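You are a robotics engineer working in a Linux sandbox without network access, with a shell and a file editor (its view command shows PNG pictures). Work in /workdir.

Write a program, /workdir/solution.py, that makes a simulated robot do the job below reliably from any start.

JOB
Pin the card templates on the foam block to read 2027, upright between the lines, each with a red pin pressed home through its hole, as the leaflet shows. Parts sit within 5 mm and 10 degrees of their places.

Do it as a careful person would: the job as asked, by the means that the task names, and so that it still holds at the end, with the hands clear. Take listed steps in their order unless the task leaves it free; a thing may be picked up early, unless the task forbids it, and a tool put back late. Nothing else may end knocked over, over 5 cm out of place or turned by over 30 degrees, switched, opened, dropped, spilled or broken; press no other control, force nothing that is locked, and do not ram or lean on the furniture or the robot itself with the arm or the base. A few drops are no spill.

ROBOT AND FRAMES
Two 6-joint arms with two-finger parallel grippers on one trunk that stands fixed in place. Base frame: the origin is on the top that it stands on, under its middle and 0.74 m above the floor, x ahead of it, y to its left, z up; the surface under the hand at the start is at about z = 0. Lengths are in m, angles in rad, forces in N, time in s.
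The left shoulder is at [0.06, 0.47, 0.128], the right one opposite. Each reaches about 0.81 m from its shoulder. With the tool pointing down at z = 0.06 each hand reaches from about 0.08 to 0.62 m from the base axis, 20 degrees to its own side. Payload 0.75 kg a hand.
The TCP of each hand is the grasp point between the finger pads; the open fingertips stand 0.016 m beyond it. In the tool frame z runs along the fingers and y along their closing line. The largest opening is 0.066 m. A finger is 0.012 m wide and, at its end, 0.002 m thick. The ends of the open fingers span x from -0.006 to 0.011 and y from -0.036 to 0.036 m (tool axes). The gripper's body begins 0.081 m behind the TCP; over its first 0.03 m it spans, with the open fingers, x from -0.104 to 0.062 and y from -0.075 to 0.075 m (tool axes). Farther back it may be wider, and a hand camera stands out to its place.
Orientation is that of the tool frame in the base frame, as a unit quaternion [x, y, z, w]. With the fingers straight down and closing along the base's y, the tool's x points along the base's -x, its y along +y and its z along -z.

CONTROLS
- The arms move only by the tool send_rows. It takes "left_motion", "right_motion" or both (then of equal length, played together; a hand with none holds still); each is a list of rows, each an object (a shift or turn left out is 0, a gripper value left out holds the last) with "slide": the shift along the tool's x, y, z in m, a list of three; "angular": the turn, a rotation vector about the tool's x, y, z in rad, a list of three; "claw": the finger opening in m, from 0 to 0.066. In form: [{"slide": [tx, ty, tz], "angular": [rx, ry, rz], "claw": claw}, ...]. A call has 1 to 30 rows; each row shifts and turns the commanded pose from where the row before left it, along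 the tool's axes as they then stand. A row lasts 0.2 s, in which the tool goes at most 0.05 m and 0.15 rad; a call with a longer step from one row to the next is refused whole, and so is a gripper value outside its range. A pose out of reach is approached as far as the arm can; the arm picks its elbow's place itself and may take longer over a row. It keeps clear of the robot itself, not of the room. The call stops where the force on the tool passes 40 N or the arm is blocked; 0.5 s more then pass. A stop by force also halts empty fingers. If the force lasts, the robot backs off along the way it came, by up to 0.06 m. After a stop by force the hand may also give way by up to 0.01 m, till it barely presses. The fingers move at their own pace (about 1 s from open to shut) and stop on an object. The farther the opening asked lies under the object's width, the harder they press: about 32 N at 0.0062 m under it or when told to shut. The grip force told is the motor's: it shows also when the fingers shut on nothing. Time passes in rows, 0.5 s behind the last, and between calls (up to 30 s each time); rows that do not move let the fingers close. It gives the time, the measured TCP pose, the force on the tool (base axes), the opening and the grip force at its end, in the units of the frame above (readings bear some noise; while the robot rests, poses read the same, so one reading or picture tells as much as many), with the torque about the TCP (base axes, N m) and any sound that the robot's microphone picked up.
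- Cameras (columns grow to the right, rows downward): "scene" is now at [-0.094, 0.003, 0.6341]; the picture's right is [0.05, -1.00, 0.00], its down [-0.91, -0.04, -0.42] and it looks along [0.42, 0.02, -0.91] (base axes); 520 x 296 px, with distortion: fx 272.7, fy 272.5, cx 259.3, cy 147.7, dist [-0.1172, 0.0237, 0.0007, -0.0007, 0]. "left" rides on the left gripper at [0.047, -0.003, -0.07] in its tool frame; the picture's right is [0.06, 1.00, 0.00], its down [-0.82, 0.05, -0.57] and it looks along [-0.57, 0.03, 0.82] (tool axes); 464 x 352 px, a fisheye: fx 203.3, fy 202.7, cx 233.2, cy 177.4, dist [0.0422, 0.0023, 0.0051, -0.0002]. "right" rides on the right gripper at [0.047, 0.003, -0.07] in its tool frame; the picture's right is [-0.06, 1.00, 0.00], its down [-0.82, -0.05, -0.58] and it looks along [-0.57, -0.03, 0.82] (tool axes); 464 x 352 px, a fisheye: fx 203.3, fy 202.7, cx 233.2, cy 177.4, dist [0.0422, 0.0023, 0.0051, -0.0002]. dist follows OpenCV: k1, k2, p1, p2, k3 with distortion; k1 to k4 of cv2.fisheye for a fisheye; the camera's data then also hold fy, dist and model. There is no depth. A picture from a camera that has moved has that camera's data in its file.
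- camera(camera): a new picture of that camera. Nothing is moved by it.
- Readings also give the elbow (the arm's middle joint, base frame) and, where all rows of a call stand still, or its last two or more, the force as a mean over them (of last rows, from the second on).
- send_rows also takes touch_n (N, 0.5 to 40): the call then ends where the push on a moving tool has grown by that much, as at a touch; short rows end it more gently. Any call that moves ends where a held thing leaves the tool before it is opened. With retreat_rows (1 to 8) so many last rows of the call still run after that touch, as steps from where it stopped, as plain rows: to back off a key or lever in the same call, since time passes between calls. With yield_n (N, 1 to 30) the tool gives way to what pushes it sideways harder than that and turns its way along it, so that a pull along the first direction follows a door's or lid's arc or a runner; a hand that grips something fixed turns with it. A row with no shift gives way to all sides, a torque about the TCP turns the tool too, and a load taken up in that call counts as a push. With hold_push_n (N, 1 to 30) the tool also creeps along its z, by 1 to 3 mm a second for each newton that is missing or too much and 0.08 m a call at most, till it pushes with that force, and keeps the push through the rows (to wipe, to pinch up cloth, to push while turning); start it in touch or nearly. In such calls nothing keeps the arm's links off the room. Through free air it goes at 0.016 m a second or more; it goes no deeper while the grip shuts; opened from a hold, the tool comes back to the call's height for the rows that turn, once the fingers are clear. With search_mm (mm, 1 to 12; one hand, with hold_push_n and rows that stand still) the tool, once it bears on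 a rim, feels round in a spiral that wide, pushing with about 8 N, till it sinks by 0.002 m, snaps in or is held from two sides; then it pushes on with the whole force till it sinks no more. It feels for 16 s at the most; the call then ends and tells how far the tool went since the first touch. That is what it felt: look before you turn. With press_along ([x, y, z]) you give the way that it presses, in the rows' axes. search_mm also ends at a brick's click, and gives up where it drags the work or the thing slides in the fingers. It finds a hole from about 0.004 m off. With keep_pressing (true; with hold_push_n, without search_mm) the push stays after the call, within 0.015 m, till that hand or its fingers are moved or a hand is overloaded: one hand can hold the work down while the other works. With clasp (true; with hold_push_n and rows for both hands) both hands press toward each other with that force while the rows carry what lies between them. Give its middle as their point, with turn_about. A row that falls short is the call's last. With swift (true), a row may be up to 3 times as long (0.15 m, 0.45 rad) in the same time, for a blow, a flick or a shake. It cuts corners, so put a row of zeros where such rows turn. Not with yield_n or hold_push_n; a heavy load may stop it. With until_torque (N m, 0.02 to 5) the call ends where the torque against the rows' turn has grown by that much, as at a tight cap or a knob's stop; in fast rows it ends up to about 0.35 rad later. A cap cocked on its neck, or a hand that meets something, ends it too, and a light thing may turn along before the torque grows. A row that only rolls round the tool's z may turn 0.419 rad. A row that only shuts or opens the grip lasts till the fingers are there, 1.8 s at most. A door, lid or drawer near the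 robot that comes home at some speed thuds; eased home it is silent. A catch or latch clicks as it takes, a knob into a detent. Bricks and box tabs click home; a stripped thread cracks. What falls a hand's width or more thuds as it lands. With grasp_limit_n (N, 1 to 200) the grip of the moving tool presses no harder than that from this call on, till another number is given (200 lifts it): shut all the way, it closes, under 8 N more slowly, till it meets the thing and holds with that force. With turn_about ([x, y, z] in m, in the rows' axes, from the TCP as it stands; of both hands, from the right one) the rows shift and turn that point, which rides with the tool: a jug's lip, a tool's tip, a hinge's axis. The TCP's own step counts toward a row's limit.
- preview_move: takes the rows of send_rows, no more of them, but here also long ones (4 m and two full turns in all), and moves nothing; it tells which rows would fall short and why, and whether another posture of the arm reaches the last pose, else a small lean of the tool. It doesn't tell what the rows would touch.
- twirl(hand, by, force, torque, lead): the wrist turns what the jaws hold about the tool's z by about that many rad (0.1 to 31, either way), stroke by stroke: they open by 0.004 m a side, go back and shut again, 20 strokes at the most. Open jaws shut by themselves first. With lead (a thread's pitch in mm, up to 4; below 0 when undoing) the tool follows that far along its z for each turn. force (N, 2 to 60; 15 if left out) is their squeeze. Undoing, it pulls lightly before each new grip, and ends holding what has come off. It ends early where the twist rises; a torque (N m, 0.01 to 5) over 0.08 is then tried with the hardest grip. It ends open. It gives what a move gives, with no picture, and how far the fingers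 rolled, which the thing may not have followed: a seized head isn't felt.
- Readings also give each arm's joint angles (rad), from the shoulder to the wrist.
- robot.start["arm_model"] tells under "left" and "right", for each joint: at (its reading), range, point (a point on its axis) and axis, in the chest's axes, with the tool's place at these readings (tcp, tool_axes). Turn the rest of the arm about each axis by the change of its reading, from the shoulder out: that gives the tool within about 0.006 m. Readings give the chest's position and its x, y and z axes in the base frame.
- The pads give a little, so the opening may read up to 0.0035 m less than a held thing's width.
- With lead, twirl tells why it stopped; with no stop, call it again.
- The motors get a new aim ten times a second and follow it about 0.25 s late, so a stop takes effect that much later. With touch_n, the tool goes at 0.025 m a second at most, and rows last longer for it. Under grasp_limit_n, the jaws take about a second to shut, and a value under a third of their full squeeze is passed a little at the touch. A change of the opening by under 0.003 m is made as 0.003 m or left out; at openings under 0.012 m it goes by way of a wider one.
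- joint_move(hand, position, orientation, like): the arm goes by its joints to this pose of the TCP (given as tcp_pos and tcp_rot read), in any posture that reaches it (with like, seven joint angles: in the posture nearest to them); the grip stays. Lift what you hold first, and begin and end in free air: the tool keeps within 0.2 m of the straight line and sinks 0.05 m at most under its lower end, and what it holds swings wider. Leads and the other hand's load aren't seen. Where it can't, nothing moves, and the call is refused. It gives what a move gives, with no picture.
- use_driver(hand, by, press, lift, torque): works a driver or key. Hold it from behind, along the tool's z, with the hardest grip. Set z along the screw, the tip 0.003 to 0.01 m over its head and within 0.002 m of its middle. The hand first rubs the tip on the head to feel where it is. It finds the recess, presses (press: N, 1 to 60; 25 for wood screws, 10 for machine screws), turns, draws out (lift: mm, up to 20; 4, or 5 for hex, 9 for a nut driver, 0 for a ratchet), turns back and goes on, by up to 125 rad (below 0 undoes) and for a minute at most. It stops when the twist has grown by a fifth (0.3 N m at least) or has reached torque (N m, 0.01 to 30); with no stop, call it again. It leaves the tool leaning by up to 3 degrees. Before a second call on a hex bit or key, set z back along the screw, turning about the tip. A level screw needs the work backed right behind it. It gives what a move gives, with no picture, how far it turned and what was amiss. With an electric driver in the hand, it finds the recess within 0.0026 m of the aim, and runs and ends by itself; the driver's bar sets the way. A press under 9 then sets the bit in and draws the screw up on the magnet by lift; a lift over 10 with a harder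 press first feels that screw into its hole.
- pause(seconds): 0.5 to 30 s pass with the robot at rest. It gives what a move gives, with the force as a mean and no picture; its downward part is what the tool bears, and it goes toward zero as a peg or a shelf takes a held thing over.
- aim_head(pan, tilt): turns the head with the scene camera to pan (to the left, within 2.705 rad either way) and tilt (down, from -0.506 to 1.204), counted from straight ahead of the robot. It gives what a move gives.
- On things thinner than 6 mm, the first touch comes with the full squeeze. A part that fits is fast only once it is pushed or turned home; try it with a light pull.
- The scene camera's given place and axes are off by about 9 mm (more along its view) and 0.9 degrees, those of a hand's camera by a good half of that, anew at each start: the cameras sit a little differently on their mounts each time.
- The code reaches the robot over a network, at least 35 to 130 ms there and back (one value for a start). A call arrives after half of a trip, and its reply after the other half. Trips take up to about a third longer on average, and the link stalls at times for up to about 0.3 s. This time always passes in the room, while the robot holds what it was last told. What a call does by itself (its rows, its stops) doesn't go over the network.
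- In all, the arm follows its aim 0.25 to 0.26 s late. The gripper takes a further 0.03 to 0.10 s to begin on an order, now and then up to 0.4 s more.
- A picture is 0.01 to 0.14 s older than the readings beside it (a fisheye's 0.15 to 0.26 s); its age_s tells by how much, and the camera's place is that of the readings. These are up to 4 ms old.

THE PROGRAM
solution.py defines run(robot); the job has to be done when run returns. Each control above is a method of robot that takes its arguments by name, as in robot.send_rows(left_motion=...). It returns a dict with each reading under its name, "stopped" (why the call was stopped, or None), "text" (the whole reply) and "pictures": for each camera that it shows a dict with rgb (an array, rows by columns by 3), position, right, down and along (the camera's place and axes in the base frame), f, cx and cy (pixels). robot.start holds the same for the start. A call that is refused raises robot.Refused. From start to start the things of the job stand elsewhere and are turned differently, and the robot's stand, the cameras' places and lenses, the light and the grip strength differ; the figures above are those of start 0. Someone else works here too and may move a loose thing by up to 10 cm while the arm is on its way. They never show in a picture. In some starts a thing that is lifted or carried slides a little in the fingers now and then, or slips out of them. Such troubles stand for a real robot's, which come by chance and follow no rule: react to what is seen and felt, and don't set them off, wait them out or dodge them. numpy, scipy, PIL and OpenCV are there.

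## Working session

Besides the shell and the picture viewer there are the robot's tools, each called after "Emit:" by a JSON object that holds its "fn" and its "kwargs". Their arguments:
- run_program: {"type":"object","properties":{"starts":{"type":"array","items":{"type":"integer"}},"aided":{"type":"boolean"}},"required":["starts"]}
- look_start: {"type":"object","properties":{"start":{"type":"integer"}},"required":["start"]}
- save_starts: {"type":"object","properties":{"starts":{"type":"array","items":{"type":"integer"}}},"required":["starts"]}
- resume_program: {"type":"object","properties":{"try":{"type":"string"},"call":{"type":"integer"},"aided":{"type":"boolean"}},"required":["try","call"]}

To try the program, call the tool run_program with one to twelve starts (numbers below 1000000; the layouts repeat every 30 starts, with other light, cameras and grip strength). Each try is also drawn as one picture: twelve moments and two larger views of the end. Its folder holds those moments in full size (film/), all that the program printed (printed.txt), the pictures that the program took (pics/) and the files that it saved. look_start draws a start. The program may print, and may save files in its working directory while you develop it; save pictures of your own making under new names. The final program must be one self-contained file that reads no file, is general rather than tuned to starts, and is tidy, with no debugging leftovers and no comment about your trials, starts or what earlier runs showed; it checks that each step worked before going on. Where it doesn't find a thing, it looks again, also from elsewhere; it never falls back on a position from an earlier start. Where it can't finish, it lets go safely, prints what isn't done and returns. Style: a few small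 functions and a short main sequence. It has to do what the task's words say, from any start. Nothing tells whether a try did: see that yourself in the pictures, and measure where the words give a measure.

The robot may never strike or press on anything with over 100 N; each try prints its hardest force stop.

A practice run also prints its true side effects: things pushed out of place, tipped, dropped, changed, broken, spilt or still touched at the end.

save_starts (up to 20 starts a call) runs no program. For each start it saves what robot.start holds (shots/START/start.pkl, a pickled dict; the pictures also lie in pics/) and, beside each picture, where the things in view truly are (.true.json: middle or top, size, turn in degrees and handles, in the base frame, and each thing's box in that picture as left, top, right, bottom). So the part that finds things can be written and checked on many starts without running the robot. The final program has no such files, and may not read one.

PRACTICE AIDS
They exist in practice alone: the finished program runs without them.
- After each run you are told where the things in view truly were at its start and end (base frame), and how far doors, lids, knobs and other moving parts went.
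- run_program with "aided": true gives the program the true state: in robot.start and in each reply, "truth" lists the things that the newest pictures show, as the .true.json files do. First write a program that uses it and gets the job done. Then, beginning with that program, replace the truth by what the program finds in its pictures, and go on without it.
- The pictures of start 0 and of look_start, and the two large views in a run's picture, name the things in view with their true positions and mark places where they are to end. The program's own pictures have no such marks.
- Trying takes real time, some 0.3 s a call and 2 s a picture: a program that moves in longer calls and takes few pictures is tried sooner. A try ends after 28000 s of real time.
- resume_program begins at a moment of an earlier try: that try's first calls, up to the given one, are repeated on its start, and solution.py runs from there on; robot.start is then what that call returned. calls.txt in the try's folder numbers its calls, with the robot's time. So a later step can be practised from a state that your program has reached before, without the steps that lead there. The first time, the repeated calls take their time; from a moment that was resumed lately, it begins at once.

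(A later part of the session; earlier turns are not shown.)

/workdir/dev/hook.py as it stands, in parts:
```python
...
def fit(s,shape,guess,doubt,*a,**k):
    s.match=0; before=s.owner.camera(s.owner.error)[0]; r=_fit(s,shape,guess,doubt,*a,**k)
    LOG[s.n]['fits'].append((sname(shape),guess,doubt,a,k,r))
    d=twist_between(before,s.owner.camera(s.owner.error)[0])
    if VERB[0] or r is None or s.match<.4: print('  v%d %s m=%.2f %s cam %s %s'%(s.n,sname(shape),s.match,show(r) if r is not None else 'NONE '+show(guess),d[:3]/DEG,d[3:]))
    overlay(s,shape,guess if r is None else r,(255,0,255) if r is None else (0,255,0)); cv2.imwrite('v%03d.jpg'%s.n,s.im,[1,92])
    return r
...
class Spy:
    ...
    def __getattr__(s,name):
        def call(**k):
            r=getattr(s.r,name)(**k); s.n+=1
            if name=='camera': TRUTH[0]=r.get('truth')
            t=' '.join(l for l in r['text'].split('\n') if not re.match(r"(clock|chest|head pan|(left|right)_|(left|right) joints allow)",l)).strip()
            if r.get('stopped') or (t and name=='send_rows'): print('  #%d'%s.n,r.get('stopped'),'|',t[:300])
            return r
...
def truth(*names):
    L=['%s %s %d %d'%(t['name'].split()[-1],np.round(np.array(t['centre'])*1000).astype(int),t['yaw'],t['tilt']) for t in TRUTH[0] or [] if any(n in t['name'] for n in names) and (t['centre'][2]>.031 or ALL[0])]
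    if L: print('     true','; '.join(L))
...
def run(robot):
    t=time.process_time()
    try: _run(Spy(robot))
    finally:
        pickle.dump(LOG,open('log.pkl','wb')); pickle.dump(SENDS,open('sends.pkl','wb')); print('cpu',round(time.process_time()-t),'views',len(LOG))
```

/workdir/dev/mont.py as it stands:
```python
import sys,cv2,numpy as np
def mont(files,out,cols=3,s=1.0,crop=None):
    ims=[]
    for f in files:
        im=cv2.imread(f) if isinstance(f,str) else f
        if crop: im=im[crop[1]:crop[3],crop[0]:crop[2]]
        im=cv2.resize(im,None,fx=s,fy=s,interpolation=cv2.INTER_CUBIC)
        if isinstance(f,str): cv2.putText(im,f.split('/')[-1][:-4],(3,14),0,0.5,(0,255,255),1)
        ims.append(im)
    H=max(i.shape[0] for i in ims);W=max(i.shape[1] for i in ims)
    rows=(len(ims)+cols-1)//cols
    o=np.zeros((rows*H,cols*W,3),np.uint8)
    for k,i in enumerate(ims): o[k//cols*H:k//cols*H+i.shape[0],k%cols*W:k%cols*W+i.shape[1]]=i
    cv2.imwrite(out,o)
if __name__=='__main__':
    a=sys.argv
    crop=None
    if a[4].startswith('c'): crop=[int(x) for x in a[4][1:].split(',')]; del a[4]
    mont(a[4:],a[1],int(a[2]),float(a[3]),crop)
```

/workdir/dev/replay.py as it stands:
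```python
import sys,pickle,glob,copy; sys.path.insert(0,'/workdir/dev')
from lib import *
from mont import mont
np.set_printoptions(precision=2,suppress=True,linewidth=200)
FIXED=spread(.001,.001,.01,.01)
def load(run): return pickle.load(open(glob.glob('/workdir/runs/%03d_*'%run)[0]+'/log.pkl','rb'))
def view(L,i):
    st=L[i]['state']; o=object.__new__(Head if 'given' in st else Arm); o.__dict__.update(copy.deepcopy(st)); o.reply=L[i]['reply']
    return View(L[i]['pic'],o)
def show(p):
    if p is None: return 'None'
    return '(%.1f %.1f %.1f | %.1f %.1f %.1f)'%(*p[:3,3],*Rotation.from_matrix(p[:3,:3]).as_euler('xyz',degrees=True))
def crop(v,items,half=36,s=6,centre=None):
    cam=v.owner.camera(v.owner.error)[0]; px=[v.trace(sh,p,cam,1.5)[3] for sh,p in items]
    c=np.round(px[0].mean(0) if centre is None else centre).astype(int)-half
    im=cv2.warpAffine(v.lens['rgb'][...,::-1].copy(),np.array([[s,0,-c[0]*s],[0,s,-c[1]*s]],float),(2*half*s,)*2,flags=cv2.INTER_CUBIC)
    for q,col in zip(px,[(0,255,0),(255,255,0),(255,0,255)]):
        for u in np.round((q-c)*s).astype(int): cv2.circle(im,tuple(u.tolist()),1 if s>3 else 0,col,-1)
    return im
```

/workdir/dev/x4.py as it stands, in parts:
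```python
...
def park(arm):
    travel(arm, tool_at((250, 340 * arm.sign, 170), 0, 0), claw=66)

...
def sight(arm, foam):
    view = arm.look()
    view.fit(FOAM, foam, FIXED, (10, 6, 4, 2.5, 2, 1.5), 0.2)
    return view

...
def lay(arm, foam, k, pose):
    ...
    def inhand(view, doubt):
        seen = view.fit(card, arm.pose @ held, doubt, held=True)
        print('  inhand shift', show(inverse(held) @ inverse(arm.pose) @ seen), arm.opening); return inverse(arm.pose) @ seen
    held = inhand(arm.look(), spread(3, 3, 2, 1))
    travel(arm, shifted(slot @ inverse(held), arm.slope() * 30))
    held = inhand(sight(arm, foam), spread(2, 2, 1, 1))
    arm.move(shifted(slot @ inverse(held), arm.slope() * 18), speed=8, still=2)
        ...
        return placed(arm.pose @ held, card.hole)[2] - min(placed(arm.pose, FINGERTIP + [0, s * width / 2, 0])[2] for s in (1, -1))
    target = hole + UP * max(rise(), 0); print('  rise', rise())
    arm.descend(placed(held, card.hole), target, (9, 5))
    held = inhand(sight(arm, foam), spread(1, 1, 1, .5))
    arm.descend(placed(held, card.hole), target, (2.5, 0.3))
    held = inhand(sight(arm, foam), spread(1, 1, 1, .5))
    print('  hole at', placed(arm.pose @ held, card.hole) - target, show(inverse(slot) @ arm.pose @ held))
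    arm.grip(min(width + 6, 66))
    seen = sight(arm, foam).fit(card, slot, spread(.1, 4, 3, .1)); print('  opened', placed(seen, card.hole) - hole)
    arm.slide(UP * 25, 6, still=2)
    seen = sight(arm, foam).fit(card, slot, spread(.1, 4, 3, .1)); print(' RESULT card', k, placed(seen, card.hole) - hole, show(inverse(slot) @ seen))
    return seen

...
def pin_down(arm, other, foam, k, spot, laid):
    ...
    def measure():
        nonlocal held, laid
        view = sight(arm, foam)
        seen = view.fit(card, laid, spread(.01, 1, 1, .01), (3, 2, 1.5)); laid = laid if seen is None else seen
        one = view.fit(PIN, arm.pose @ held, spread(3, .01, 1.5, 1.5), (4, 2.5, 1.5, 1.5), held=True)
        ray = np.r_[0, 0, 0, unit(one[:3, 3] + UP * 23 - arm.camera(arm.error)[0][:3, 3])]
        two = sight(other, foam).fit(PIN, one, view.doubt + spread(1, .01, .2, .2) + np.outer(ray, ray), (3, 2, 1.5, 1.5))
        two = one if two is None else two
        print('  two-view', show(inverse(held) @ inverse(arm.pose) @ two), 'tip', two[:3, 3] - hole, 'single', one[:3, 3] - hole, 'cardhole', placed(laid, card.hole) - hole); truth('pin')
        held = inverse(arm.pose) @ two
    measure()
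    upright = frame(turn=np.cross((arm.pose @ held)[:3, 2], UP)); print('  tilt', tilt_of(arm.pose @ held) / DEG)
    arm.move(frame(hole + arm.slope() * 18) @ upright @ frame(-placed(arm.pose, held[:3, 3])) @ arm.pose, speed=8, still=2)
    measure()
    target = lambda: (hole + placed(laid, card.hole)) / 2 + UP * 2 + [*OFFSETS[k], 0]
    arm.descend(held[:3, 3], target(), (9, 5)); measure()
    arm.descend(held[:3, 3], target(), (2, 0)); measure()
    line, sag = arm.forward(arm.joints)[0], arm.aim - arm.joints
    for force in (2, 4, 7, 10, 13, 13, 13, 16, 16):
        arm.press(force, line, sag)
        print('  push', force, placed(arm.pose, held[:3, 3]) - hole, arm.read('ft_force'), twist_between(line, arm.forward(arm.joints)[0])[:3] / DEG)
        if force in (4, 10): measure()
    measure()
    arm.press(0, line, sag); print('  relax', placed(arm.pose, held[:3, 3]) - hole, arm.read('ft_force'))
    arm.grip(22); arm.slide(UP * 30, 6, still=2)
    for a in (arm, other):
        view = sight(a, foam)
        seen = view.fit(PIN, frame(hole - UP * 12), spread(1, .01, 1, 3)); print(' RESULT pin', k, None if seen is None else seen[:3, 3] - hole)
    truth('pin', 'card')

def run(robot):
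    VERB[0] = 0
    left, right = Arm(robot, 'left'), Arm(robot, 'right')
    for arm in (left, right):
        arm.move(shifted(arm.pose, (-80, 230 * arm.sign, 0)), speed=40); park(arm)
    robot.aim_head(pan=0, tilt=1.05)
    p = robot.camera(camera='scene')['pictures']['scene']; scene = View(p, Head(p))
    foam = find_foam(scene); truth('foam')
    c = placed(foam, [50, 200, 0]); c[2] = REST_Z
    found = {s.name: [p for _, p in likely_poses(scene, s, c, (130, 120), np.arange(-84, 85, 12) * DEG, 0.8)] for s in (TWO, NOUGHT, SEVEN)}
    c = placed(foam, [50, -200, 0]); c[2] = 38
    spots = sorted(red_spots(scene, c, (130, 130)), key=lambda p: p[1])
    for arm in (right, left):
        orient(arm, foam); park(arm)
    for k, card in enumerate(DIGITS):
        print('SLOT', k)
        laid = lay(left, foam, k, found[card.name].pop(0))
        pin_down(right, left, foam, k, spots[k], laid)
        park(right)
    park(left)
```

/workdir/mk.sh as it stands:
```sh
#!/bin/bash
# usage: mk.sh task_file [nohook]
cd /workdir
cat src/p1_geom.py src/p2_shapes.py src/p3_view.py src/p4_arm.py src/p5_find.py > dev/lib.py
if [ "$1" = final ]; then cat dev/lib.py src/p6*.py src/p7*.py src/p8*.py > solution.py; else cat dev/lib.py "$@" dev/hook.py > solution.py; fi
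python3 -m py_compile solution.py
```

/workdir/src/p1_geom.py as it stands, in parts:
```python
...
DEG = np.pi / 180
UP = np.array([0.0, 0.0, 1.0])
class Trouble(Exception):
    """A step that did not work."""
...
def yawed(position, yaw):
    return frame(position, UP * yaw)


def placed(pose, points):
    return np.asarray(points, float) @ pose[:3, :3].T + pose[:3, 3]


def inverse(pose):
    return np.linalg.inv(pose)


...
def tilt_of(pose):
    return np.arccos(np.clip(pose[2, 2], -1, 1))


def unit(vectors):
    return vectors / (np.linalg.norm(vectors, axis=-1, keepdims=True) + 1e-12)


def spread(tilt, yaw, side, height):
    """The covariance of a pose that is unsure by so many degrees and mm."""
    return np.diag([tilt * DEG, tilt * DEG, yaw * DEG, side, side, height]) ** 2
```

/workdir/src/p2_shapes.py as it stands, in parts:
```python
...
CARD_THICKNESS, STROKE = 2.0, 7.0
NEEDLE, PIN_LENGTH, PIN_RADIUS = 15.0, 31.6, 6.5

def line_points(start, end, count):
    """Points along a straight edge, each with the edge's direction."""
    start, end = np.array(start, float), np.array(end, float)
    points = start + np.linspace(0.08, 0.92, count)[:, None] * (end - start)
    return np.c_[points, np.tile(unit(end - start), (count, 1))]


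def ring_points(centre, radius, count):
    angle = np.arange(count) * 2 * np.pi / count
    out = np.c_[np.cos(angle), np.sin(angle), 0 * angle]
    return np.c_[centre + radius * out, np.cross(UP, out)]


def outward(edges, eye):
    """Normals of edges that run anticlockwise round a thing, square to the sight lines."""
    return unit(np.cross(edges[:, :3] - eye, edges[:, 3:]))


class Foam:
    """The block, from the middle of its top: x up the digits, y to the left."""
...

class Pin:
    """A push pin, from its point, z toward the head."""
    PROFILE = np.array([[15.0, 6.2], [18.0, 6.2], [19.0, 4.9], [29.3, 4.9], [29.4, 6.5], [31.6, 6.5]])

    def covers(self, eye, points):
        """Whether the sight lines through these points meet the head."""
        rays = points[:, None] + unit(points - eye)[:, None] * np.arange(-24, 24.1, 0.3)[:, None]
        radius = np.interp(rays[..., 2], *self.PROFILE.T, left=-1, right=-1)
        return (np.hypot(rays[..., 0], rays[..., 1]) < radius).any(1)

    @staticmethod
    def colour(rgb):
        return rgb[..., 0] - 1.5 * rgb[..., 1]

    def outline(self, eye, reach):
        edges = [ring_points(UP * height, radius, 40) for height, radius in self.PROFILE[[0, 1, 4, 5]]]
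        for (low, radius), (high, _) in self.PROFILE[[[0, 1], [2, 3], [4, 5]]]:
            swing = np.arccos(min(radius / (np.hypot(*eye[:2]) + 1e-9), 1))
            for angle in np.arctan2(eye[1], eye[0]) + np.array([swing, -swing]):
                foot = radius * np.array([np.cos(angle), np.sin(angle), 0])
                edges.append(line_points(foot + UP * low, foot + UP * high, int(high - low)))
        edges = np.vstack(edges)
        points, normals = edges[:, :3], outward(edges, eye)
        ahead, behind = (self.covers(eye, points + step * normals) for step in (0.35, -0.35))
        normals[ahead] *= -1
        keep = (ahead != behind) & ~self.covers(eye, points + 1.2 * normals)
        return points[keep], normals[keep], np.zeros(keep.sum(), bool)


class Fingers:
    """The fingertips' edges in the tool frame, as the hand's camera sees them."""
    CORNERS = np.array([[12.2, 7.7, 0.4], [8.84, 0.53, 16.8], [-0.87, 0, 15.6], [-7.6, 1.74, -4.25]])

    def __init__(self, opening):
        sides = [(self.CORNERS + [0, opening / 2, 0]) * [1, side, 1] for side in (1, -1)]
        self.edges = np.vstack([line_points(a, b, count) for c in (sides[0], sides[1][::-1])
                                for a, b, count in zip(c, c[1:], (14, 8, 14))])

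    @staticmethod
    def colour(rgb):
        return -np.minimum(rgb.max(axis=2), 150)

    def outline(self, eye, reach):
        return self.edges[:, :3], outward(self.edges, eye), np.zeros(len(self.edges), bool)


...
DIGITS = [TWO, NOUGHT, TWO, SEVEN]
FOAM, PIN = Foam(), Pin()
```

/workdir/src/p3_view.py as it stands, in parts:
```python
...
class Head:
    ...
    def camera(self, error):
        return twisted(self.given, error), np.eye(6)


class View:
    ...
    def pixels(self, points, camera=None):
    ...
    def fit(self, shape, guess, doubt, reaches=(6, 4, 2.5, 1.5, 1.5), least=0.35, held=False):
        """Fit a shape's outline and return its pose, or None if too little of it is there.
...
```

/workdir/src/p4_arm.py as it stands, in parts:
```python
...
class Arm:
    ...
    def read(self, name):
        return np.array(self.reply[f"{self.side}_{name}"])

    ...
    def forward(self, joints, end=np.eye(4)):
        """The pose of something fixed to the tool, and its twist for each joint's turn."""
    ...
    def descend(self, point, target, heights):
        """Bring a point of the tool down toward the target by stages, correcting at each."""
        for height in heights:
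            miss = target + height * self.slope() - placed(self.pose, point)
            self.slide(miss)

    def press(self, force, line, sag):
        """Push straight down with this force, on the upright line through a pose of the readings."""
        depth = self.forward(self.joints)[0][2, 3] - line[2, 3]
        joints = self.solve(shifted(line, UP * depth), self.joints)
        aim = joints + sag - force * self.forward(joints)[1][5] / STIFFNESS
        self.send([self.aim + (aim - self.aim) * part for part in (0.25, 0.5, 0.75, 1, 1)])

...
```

View /workdir/v/a.png

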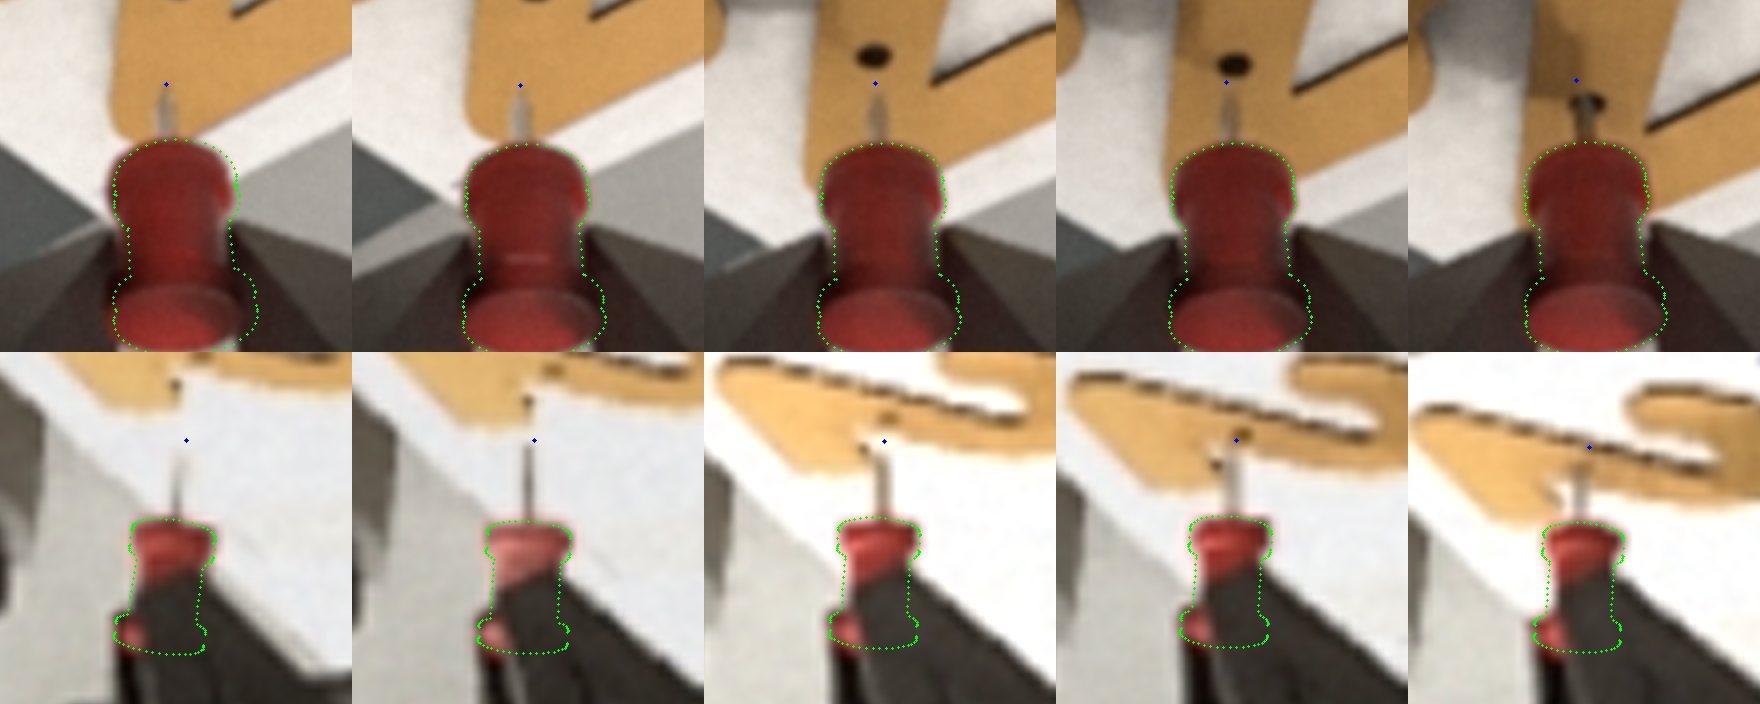

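```bash
cd /workdir; python3 - <<'E'
s=open('src/p2_shapes.py').read()
old=s[s.index("class Pin:"):s.index("class Fingers:")]
new='''class Pin:
    """A push pin's head up to some height, from the pin's point, z toward the head."""
    PROFILE = np.array([[15.0, 6.2], [18.0, 6.2], [19.0, 4.9], [29.3, 4.9], [29.4, 6.5], [31.6, 6.5]])

    def __init__(self, height=PIN_LENGTH):
        self.height = height

    def covers(self, eye, points):
        """Whether the sight lines through these points meet the head."""
        rays = points[:, None] + unit(points - eye)[:, None] * np.arange(-24, 24.1, 0.3)[:, None]
        radius = np.interp(rays[..., 2], *self.PROFILE.T, left=-1, right=-1)
        return (np.hypot(rays[..., 0], rays[..., 1]) < radius).any(1)

    @staticmethod
    def flanks(eye, radius, low, high):
        swing = np.arccos(min(radius / (np.hypot(*eye[:2]) + 1e-9), 1))
        feet = [placed(yawed(0, np.arctan2(eye[1], eye[0]) + turn), [radius, 0, 0]) for turn in (swing, -swing)]
        return np.vstack([line_points(foot + UP * a, foot + UP * b, int(high - low))
                          for foot, (a, b) in zip(feet, [(high, low), (low, high)])])

    @staticmethod
    def colour(rgb):
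        return rgb[..., 0] - 1.5 * rgb[..., 1]

    def outline(self, eye, reach):
        edges = [ring_points(UP * height, radius, 40) for height, radius in self.PROFILE[[0, 1, 4, 5]]]
        edges += [self.flanks(eye, radius, low, high)
                  for (low, radius), (high, _) in self.PROFILE.reshape(3, 2, 2)]
        edges = np.vstack(edges)
        points, normals = edges[:, :3], outward(edges, eye)
        ahead, behind = (self.covers(eye, points + step * normals) for step in (0.35, -0.35))
        normals[ahead] *= -1
        keep = (ahead != behind) & ~self.covers(eye, points + 1.2 * normals) & (points[:, 2] <= self.height)
        return points[keep], normals[keep], np.zeros(keep.sum(), bool)


class Needle(Pin):
    """The part of a pin's needle that shows past the head."""

    @staticmethod
    def colour(rgb):
        return -rgb[..., 0]

    def outline(self, eye, reach):
        edges = np.vstack([self.flanks(eye, 0.95, low, low + 10.5) for low in (3, 3.5)])
        edges = edges[~self.covers(eye, edges[:, :3] + UP)]
        return edges[:, :3], outward(edges, eye), np.zeros(len(edges), bool)


'''
s=s.replace(old,new).replace("FOAM, PIN = Foam(), Pin()","FOAM, PIN, FLANGE, NEEDLE = Foam(), Pin(), Pin(18), Needle()").replace("NEEDLE, PIN_LENGTH, PIN_RADIUS = 15.0","NEEDLE_LENGTH, PIN_LENGTH, PIN_RADIUS = 15.0")
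open('src/p2_shapes.py','w').write(s)
E
./mk.sh dev/x4.py; cd dev; cat > b1.py <<'E'
from replay import *
L=load(19); foam=L[0]['fits'][0][5]
e=np.array([80,0,30.]); p,n,_=NEEDLE.outline(e,1); print(p[[0,-1]],n[[0,-1]])
rows=[]
for pair in ((23,24),(25,26),(27,28),(29,30),(31,32)):
    ims=[]; vs=[view(L,i) for i in pair]
    pose=[x for x in L[pair[0]]['fits'] if x[0]=='Pin'][0][1]; doubt=spread(3,.01,1.5,1.5)
    for v in vs: v.fit(FOAM,foam,FIXED,(10,6,4,2.5,2,1.5),0.2)
    for v,sh in ((vs[0],PIN),(vs[0],NEEDLE),(vs[1],FLANGE),(vs[1],NEEDLE)):
        r=v.fit(sh,pose,doubt,(4,2.5,1.5,1.5) if sh is PIN else (2.5,1.5,1.5),held=True)
        print(type(sh).__name__,'%.2f'%v.match,show(r),np.sqrt(np.diag(v.doubt))*[57,57,57,1,1,1])
        if r is not None: pose,doubt=r,v.doubt*(5 if sh is PIN else 1)+(spread(.1,.01,.2,.2) if sh is NEEDLE else 0)
    t=[t for t in L[pair[1]]['truth'] if 'pin' in t['name'] and t['centre'][2]>.05][0]
    print('  centre',placed(inverse(foam)@pose,[0,0,15.8])+[131,0,53],'tilt',tilt_of(pose)/DEG,'true',t['centre'],t['tilt'],'held',show(inverse(vs[0].owner.pose)@pose))
    for v in vs:
        c=v.pixels(placed(pose,[0,0,14])); left=v.owner.side=='left'
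        im=crop(v,[(FLANGE if left else PIN,pose),(NEEDLE,pose)],half=22 if left else 44,s=8 if left else 4,centre=c)
        ims.append(im)
    rows.append(np.vstack(ims))
cv2.imwrite('../v/a.png',np.hstack(rows))
E
python3 b1.py
```

```text
[[ 0.01  0.95 12.66]
 [ 0.01 -0.95 12.18]] [[-0.01 -1.   -0.  ]
 [-0.01  1.    0.  ]]
Pin 0.61 (122.3 93.4 71.4 | -1.1 -0.5 -10.0) [1.12 1.31 0.01 0.5  0.4  0.38]
Needle 0.00 None [1.12 1.31 0.01 0.5  0.4  0.38]
Pin 1.00 (121.4 94.0 70.4 | -1.4 -0.9 -10.0) [1.4  1.5  0.02 0.49 0.48 0.12]
Needle 0.21 None [1.4  1.5  0.02 0.49 0.48 0.12]
  centre [124.7   98.32  86.23] tilt 1.6801494830563184 true [0.124, 0.098, 0.087] 2 held (18.6 0.0 35.7 | 167.1 27.6 -27.2)
Pin 0.64 (121.4 93.2 68.6 | 0.8 2.2 -10.4) [1.   1.19 0.01 0.48 0.37 0.35]
Needle 0.00 None [1.   1.19 0.01 0.48 0.37 0.35]
Pin 0.95 (120.4 94.0 67.9 | 1.1 2.7 -10.4) [1.39 1.51 0.02 0.49 0.47 0.13]
Needle 0.00 None [1.39 1.51 0.02 0.49 0.47 0.13]
  centre [124.57  97.46  83.71] tilt 2.9381896696939895 true [0.124, 0.098, 0.084] 3 held (18.6 0.1 35.8 | 166.8 27.7 -27.5)
Pin 0.65 (122.5 89.2 59.7 | 0.9 1.9 -10.3) [1.05 1.29 0.01 0.51 0.4  0.35]
Needle 0.00 None [1.05 1.29 0.01 0.51 0.4  0.35]
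Pin 1.00 (121.2 90.2 58.6 | 0.9 2.1 -10.3) [1.39 1.56 0.02 0.51 0.48 0.13]
Needle 0.47 (119.8 91.1 58.8 | 3.0 6.6 -10.2) [1.17 1.13 0.02 0.35 0.41 0.13]
  centre [124.89  93.9   74.43] tilt 7.217918745040883 true [0.125, 0.094, 0.075] 3 held (17.3 0.0 36.8 | 168.9 24.0 -26.7)
Pin 0.63 (122.8 90.1 57.7 | 1.3 1.4 -10.6) [1.07 1.26 0.01 0.51 0.41 0.34]
Needle 0.00 None [1.07 1.26 0.01 0.51 0.41 0.34]
Pin 0.98 (121.9 90.7 56.4 | 0.1 -0.5 -10.6) [1.46 1.58 0.02 0.52 0.52 0.14]
Needle 0.25 None [1.46 1.58 0.02 0.52 0.52 0.14]
  centre [125.28  94.58  72.17] tilt 0.4735226810719137 true [0.125, 0.094, 0.072] 4 held (19.5 0.0 35.8 | 164.7 30.8 -28.5)
Pin 0.67 (124.0 89.0 52.7 | 1.8 0.9 -10.7) [0.96 1.12 0.01 0.47 0.38 0.34]
Needle 0.10 None [0.96 1.12 0.01 0.47 0.38 0.34]
Pin 0.93 (123.0 89.6 51.6 | 1.1 -0.2 -10.7) [1.41 1.51 0.02 0.5  0.49 0.14]
Needle 0.50 (124.2 88.7 51.6 | -0.9 -3.9 -10.6) [1.12 1.09 0.02 0.33 0.39 0.14]
  centre [126.68  93.01  67.32] tilt 4.0375192010267416 true [0.126, 0.093, 0.068] 5 held (20.3 -0.4 35.0 | 163.6 34.3 -29.7)
```

View /workdir/v/a.png

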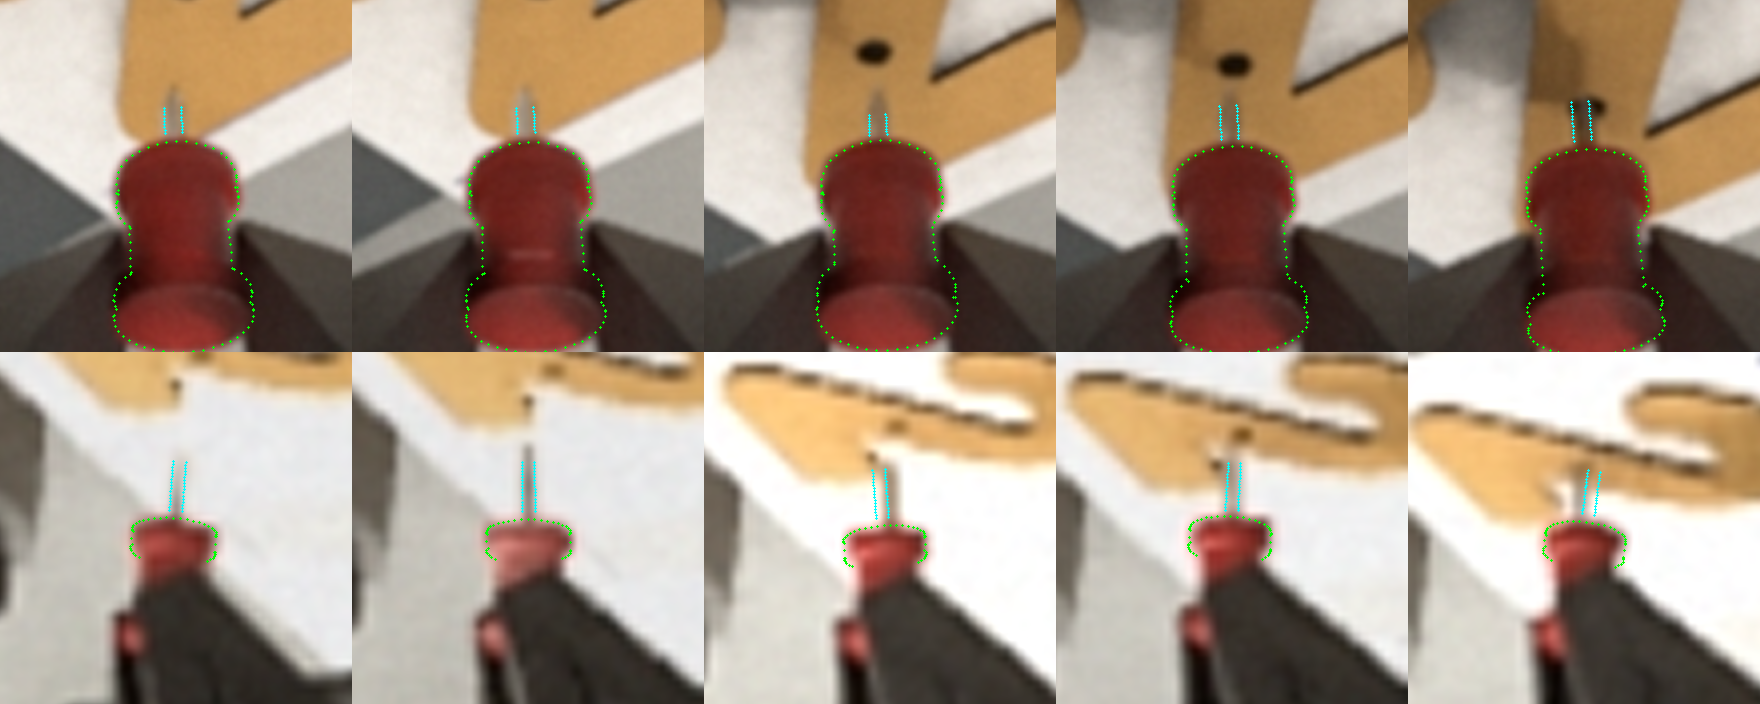

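```bash
cd /workdir; sed -i 's/zip(feet, \[(high, low), (low, high)\])/zip(feet, [(low, high), (high, low)])/' src/p2_shapes.py; ./mk.sh dev/x4.py; cd dev; python3 b1.py
```

```text
[[ 0.01  0.95  3.84]
 [ 0.01 -0.95  4.34]] [[ 0.01  1.   -0.  ]
 [ 0.01 -1.    0.  ]]
Pin 0.61 (122.3 93.4 71.4 | -1.1 -0.5 -10.0) [1.12 1.31 0.01 0.5  0.4  0.38]
Needle 1.00 (122.4 92.9 71.4 | -2.4 -0.9 -10.0) [2.18 2.93 0.02 1.1  0.78 0.85]
Pin 1.00 (121.3 93.6 70.5 | -2.4 -1.0 -10.0) [1.15 1.53 0.02 0.48 0.41 0.15]
Needle 1.00 (121.3 93.6 70.5 | -2.5 -1.0 -10.0) [0.66 0.77 0.02 0.18 0.25 0.15]
  centre [124.65  98.22  86.25] tilt 2.6652602213943952 true [0.124, 0.098, 0.087] 2 held (18.7 0.4 35.6 | 166.1 27.7 -27.3)
Pin 0.64 (121.4 93.2 68.6 | 0.8 2.2 -10.4) [1.   1.19 0.01 0.48 0.37 0.35]
Needle 1.00 (121.4 92.8 68.6 | -0.3 2.1 -10.4) [2.03 2.64 0.02 1.04 0.76 0.78]
Pin 0.98 (120.3 93.5 68.0 | -0.1 2.4 -10.4) [1.19 1.53 0.02 0.49 0.42 0.16]
Needle 1.00 (120.2 93.6 68.0 | 0.1 2.7 -10.4) [0.67 0.76 0.02 0.17 0.24 0.16]
  centre [124.49  97.34  83.8 ] tilt 2.7256425023804502 true [0.124, 0.098, 0.084] 3 held (18.6 0.5 35.7 | 165.7 27.7 -27.5)
Pin 0.65 (122.5 89.2 59.7 | 0.9 1.9 -10.3) [1.05 1.29 0.01 0.51 0.4  0.35]
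Needle 1.00 (122.5 89.0 59.7 | 0.3 1.7 -10.3) [2.17 2.87 0.02 1.12 0.81 0.78]
Pin 1.00 (121.1 90.0 58.6 | 0.4 2.1 -10.3) [1.22 1.61 0.02 0.51 0.43 0.16]
Needle 0.97 (121.7 89.5 58.6 | -0.5 0.2 -10.4) [0.67 0.81 0.02 0.2  0.25 0.16]
  centre [125.31  93.55  74.4 ] tilt 0.5323866474560833 true [0.125, 0.094, 0.075] 3 held (19.5 0.3 35.5 | 164.6 30.2 -28.3)
Pin 0.63 (122.8 90.1 57.7 | 1.3 1.4 -10.6) [1.07 1.26 0.01 0.51 0.41 0.34]
Needle 0.95 (122.9 89.7 57.7 | 0.5 1.1 -10.6) [2.14 2.81 0.02 1.12 0.82 0.76]
Pin 1.00 (121.7 90.7 56.3 | -0.1 0.2 -10.6) [1.26 1.67 0.02 0.52 0.45 0.17]
Needle 0.79 (121.5 90.8 56.3 | 0.4 1.1 -10.6) [0.75 0.92 0.02 0.22 0.27 0.17]
  centre [125.3   94.59  72.07] tilt 1.126649829564818 true [0.125, 0.094, 0.072] 4 held (19.2 0.1 36.1 | 165.2 29.4 -28.0)
Pin 0.67 (124.0 89.0 52.7 | 1.8 0.9 -10.7) [0.96 1.12 0.01 0.47 0.38 0.34]
Needle 0.60 (124.1 88.4 52.7 | 0.6 0.5 -10.7) [1.96 2.51 0.02 1.05 0.78 0.75]
Pin 0.93 (122.9 89.3 51.5 | 0.2 -0.1 -10.7) [1.26 1.6  0.02 0.51 0.45 0.18]
Needle 1.00 (122.1 89.9 51.5 | 1.6 2.7 -10.7) [0.75 0.86 0.02 0.2  0.27 0.18]
  centre [126.21  93.28  67.26] tilt 3.1177822306933067 true [0.126, 0.093, 0.068] 5 held (18.3 -0.3 36.5 | 167.1 27.9 -27.6)
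```

View /workdir/v/a.png

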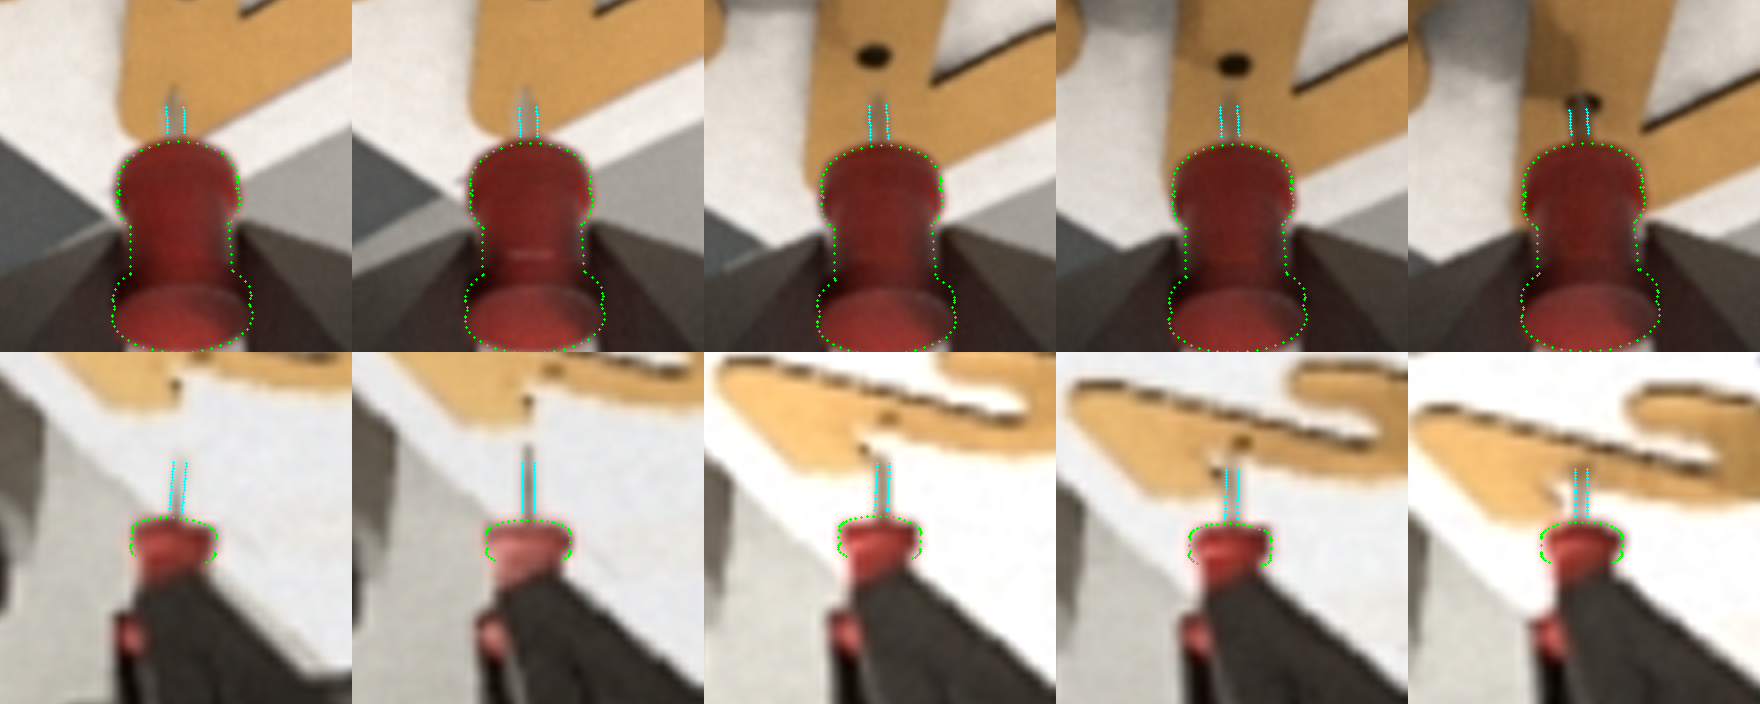

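```bash
cd /workdir; python3 - <<'E'
s=open('dev/x4.py').read()
old=s[s.index("        one = view.fit(PIN"):s.index("        held = inverse(arm.pose) @ two")]
new='''        two, doubt = arm.pose @ held, spread(3, .01, 1.5, 1.5); side = sight(other, foam); ms = []
        for v, shape, reaches, widen in ((view, PIN, (6, 4, 2.5, 1.5, 1.5), 5), (view, NEEDLE, (2.5, 1.5, 1.5), 1), (side, FLANGE, (2.5, 1.5, 1.5), 1), (side, NEEDLE, (2, 1.5, 1.5), 1)):
            seen = v.fit(shape, two, doubt, reaches, held=True); ms.append(v.match)
            if seen is not None: two, doubt = seen, widen * v.doubt + spread(.1, .01, .1, .1)
            elif shape is PIN: raise Trouble('pin lost')
        print('  two-view', show(inverse(held) @ inverse(arm.pose) @ two), 'tip', two[:3, 3] - hole, np.array(ms) * 10, 'cardhole', placed(laid, card.hole) - hole)
'''
s=s.replace(old,new)
old=s[s.index("    arm.descend(held[:3, 3], target(), (2, 0))"):s.index("    arm.press(0, line, sag)")]
new='''    arm.descend(held[:3, 3], target(), (2, 0)); measure()
    arm.descend(held[:3, 3], target() - UP * 3, (0,))
    line, sag = arm.forward(arm.joints)[0], arm.aim - arm.joints
    out = []
    for force in (2, 5, 8, 10, 11, 12, 13, 14, 15, 16, 18, 20):
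        arm.press(force, line, sag); at = placed(arm.pose, held[:3, 3]) - hole
        out.append('%d:%s%.0f%s' % (force, at, arm.read('ft_force')[2], '*' * ('snap' in arm.reply['text'])))
        if at[2] < -14: break
    print('  push', ' '.join(out))
'''
s=s.replace(old,new)
s=s.replace("""        seen = view.fit(card, arm.pose @ held, doubt, held=True)
        print('  inhand shift', show(inverse(held) @ inverse(arm.pose) @ seen), arm.opening); return inverse(arm.pose) @ seen""","""        seen = view.fit(card, arm.pose @ held, doubt, held=True)
        if seen is None: raise Trouble('card lost')
        d = inverse(held) @ inverse(arm.pose) @ seen
        if np.linalg.norm(d[:3, 3]) > .7 or tilt_of(d) > DEG: print('  inhand shift', show(d), arm.opening)
        return inverse(arm.pose) @ seen""")
s=s.replace("""        laid = lay(left, foam, k, found[card.name].pop(0))
        pin_down(right, left, foam, k, spots[k], laid)
""","""        try:
            laid = lay(left, foam, k, found[card.name].pop(0))
            pin_down(right, left, foam, k, spots[k], laid)
        except (Trouble, ValueError, TypeError, IndexError) as e:
            print(' FAILED', repr(e)); park(left); park(right); robot.camera(camera='scene'); ALL[0] = 1; truth('card', 'pin'); ALL[0] = 0
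""")
s=s.replace("print('  opened', placed(seen, card.hole) - hole)","opened = placed(seen, card.hole) - hole").replace("print(' RESULT card', k, placed","print(' RESULT card', k, opened, placed")
open('dev/x4.py','w').write(s)
s=open('dev/hook.py').read()
s=s.replace("if VERB[0] or r is None or s.match<.4:","if VERB[0] or r is None:").replace("if r.get('stopped') or (t and name=='send_rows'):","if r.get('stopped') or (t and name=='send_rows' and t!='heard: snap'):").replace("print('  #%d'%s.n,r.get('stopped'),'|',t[:300])","print('  #%d'%s.n,t[:200])")
s=s.replace("""    finally:
""","""    finally:
        print('\\n'*12+'.'*1500)
""") if 0 else s
open('dev/hook.py','w').write(s)
E
./mk.sh dev/x4.py
```

```text
(no output)
```

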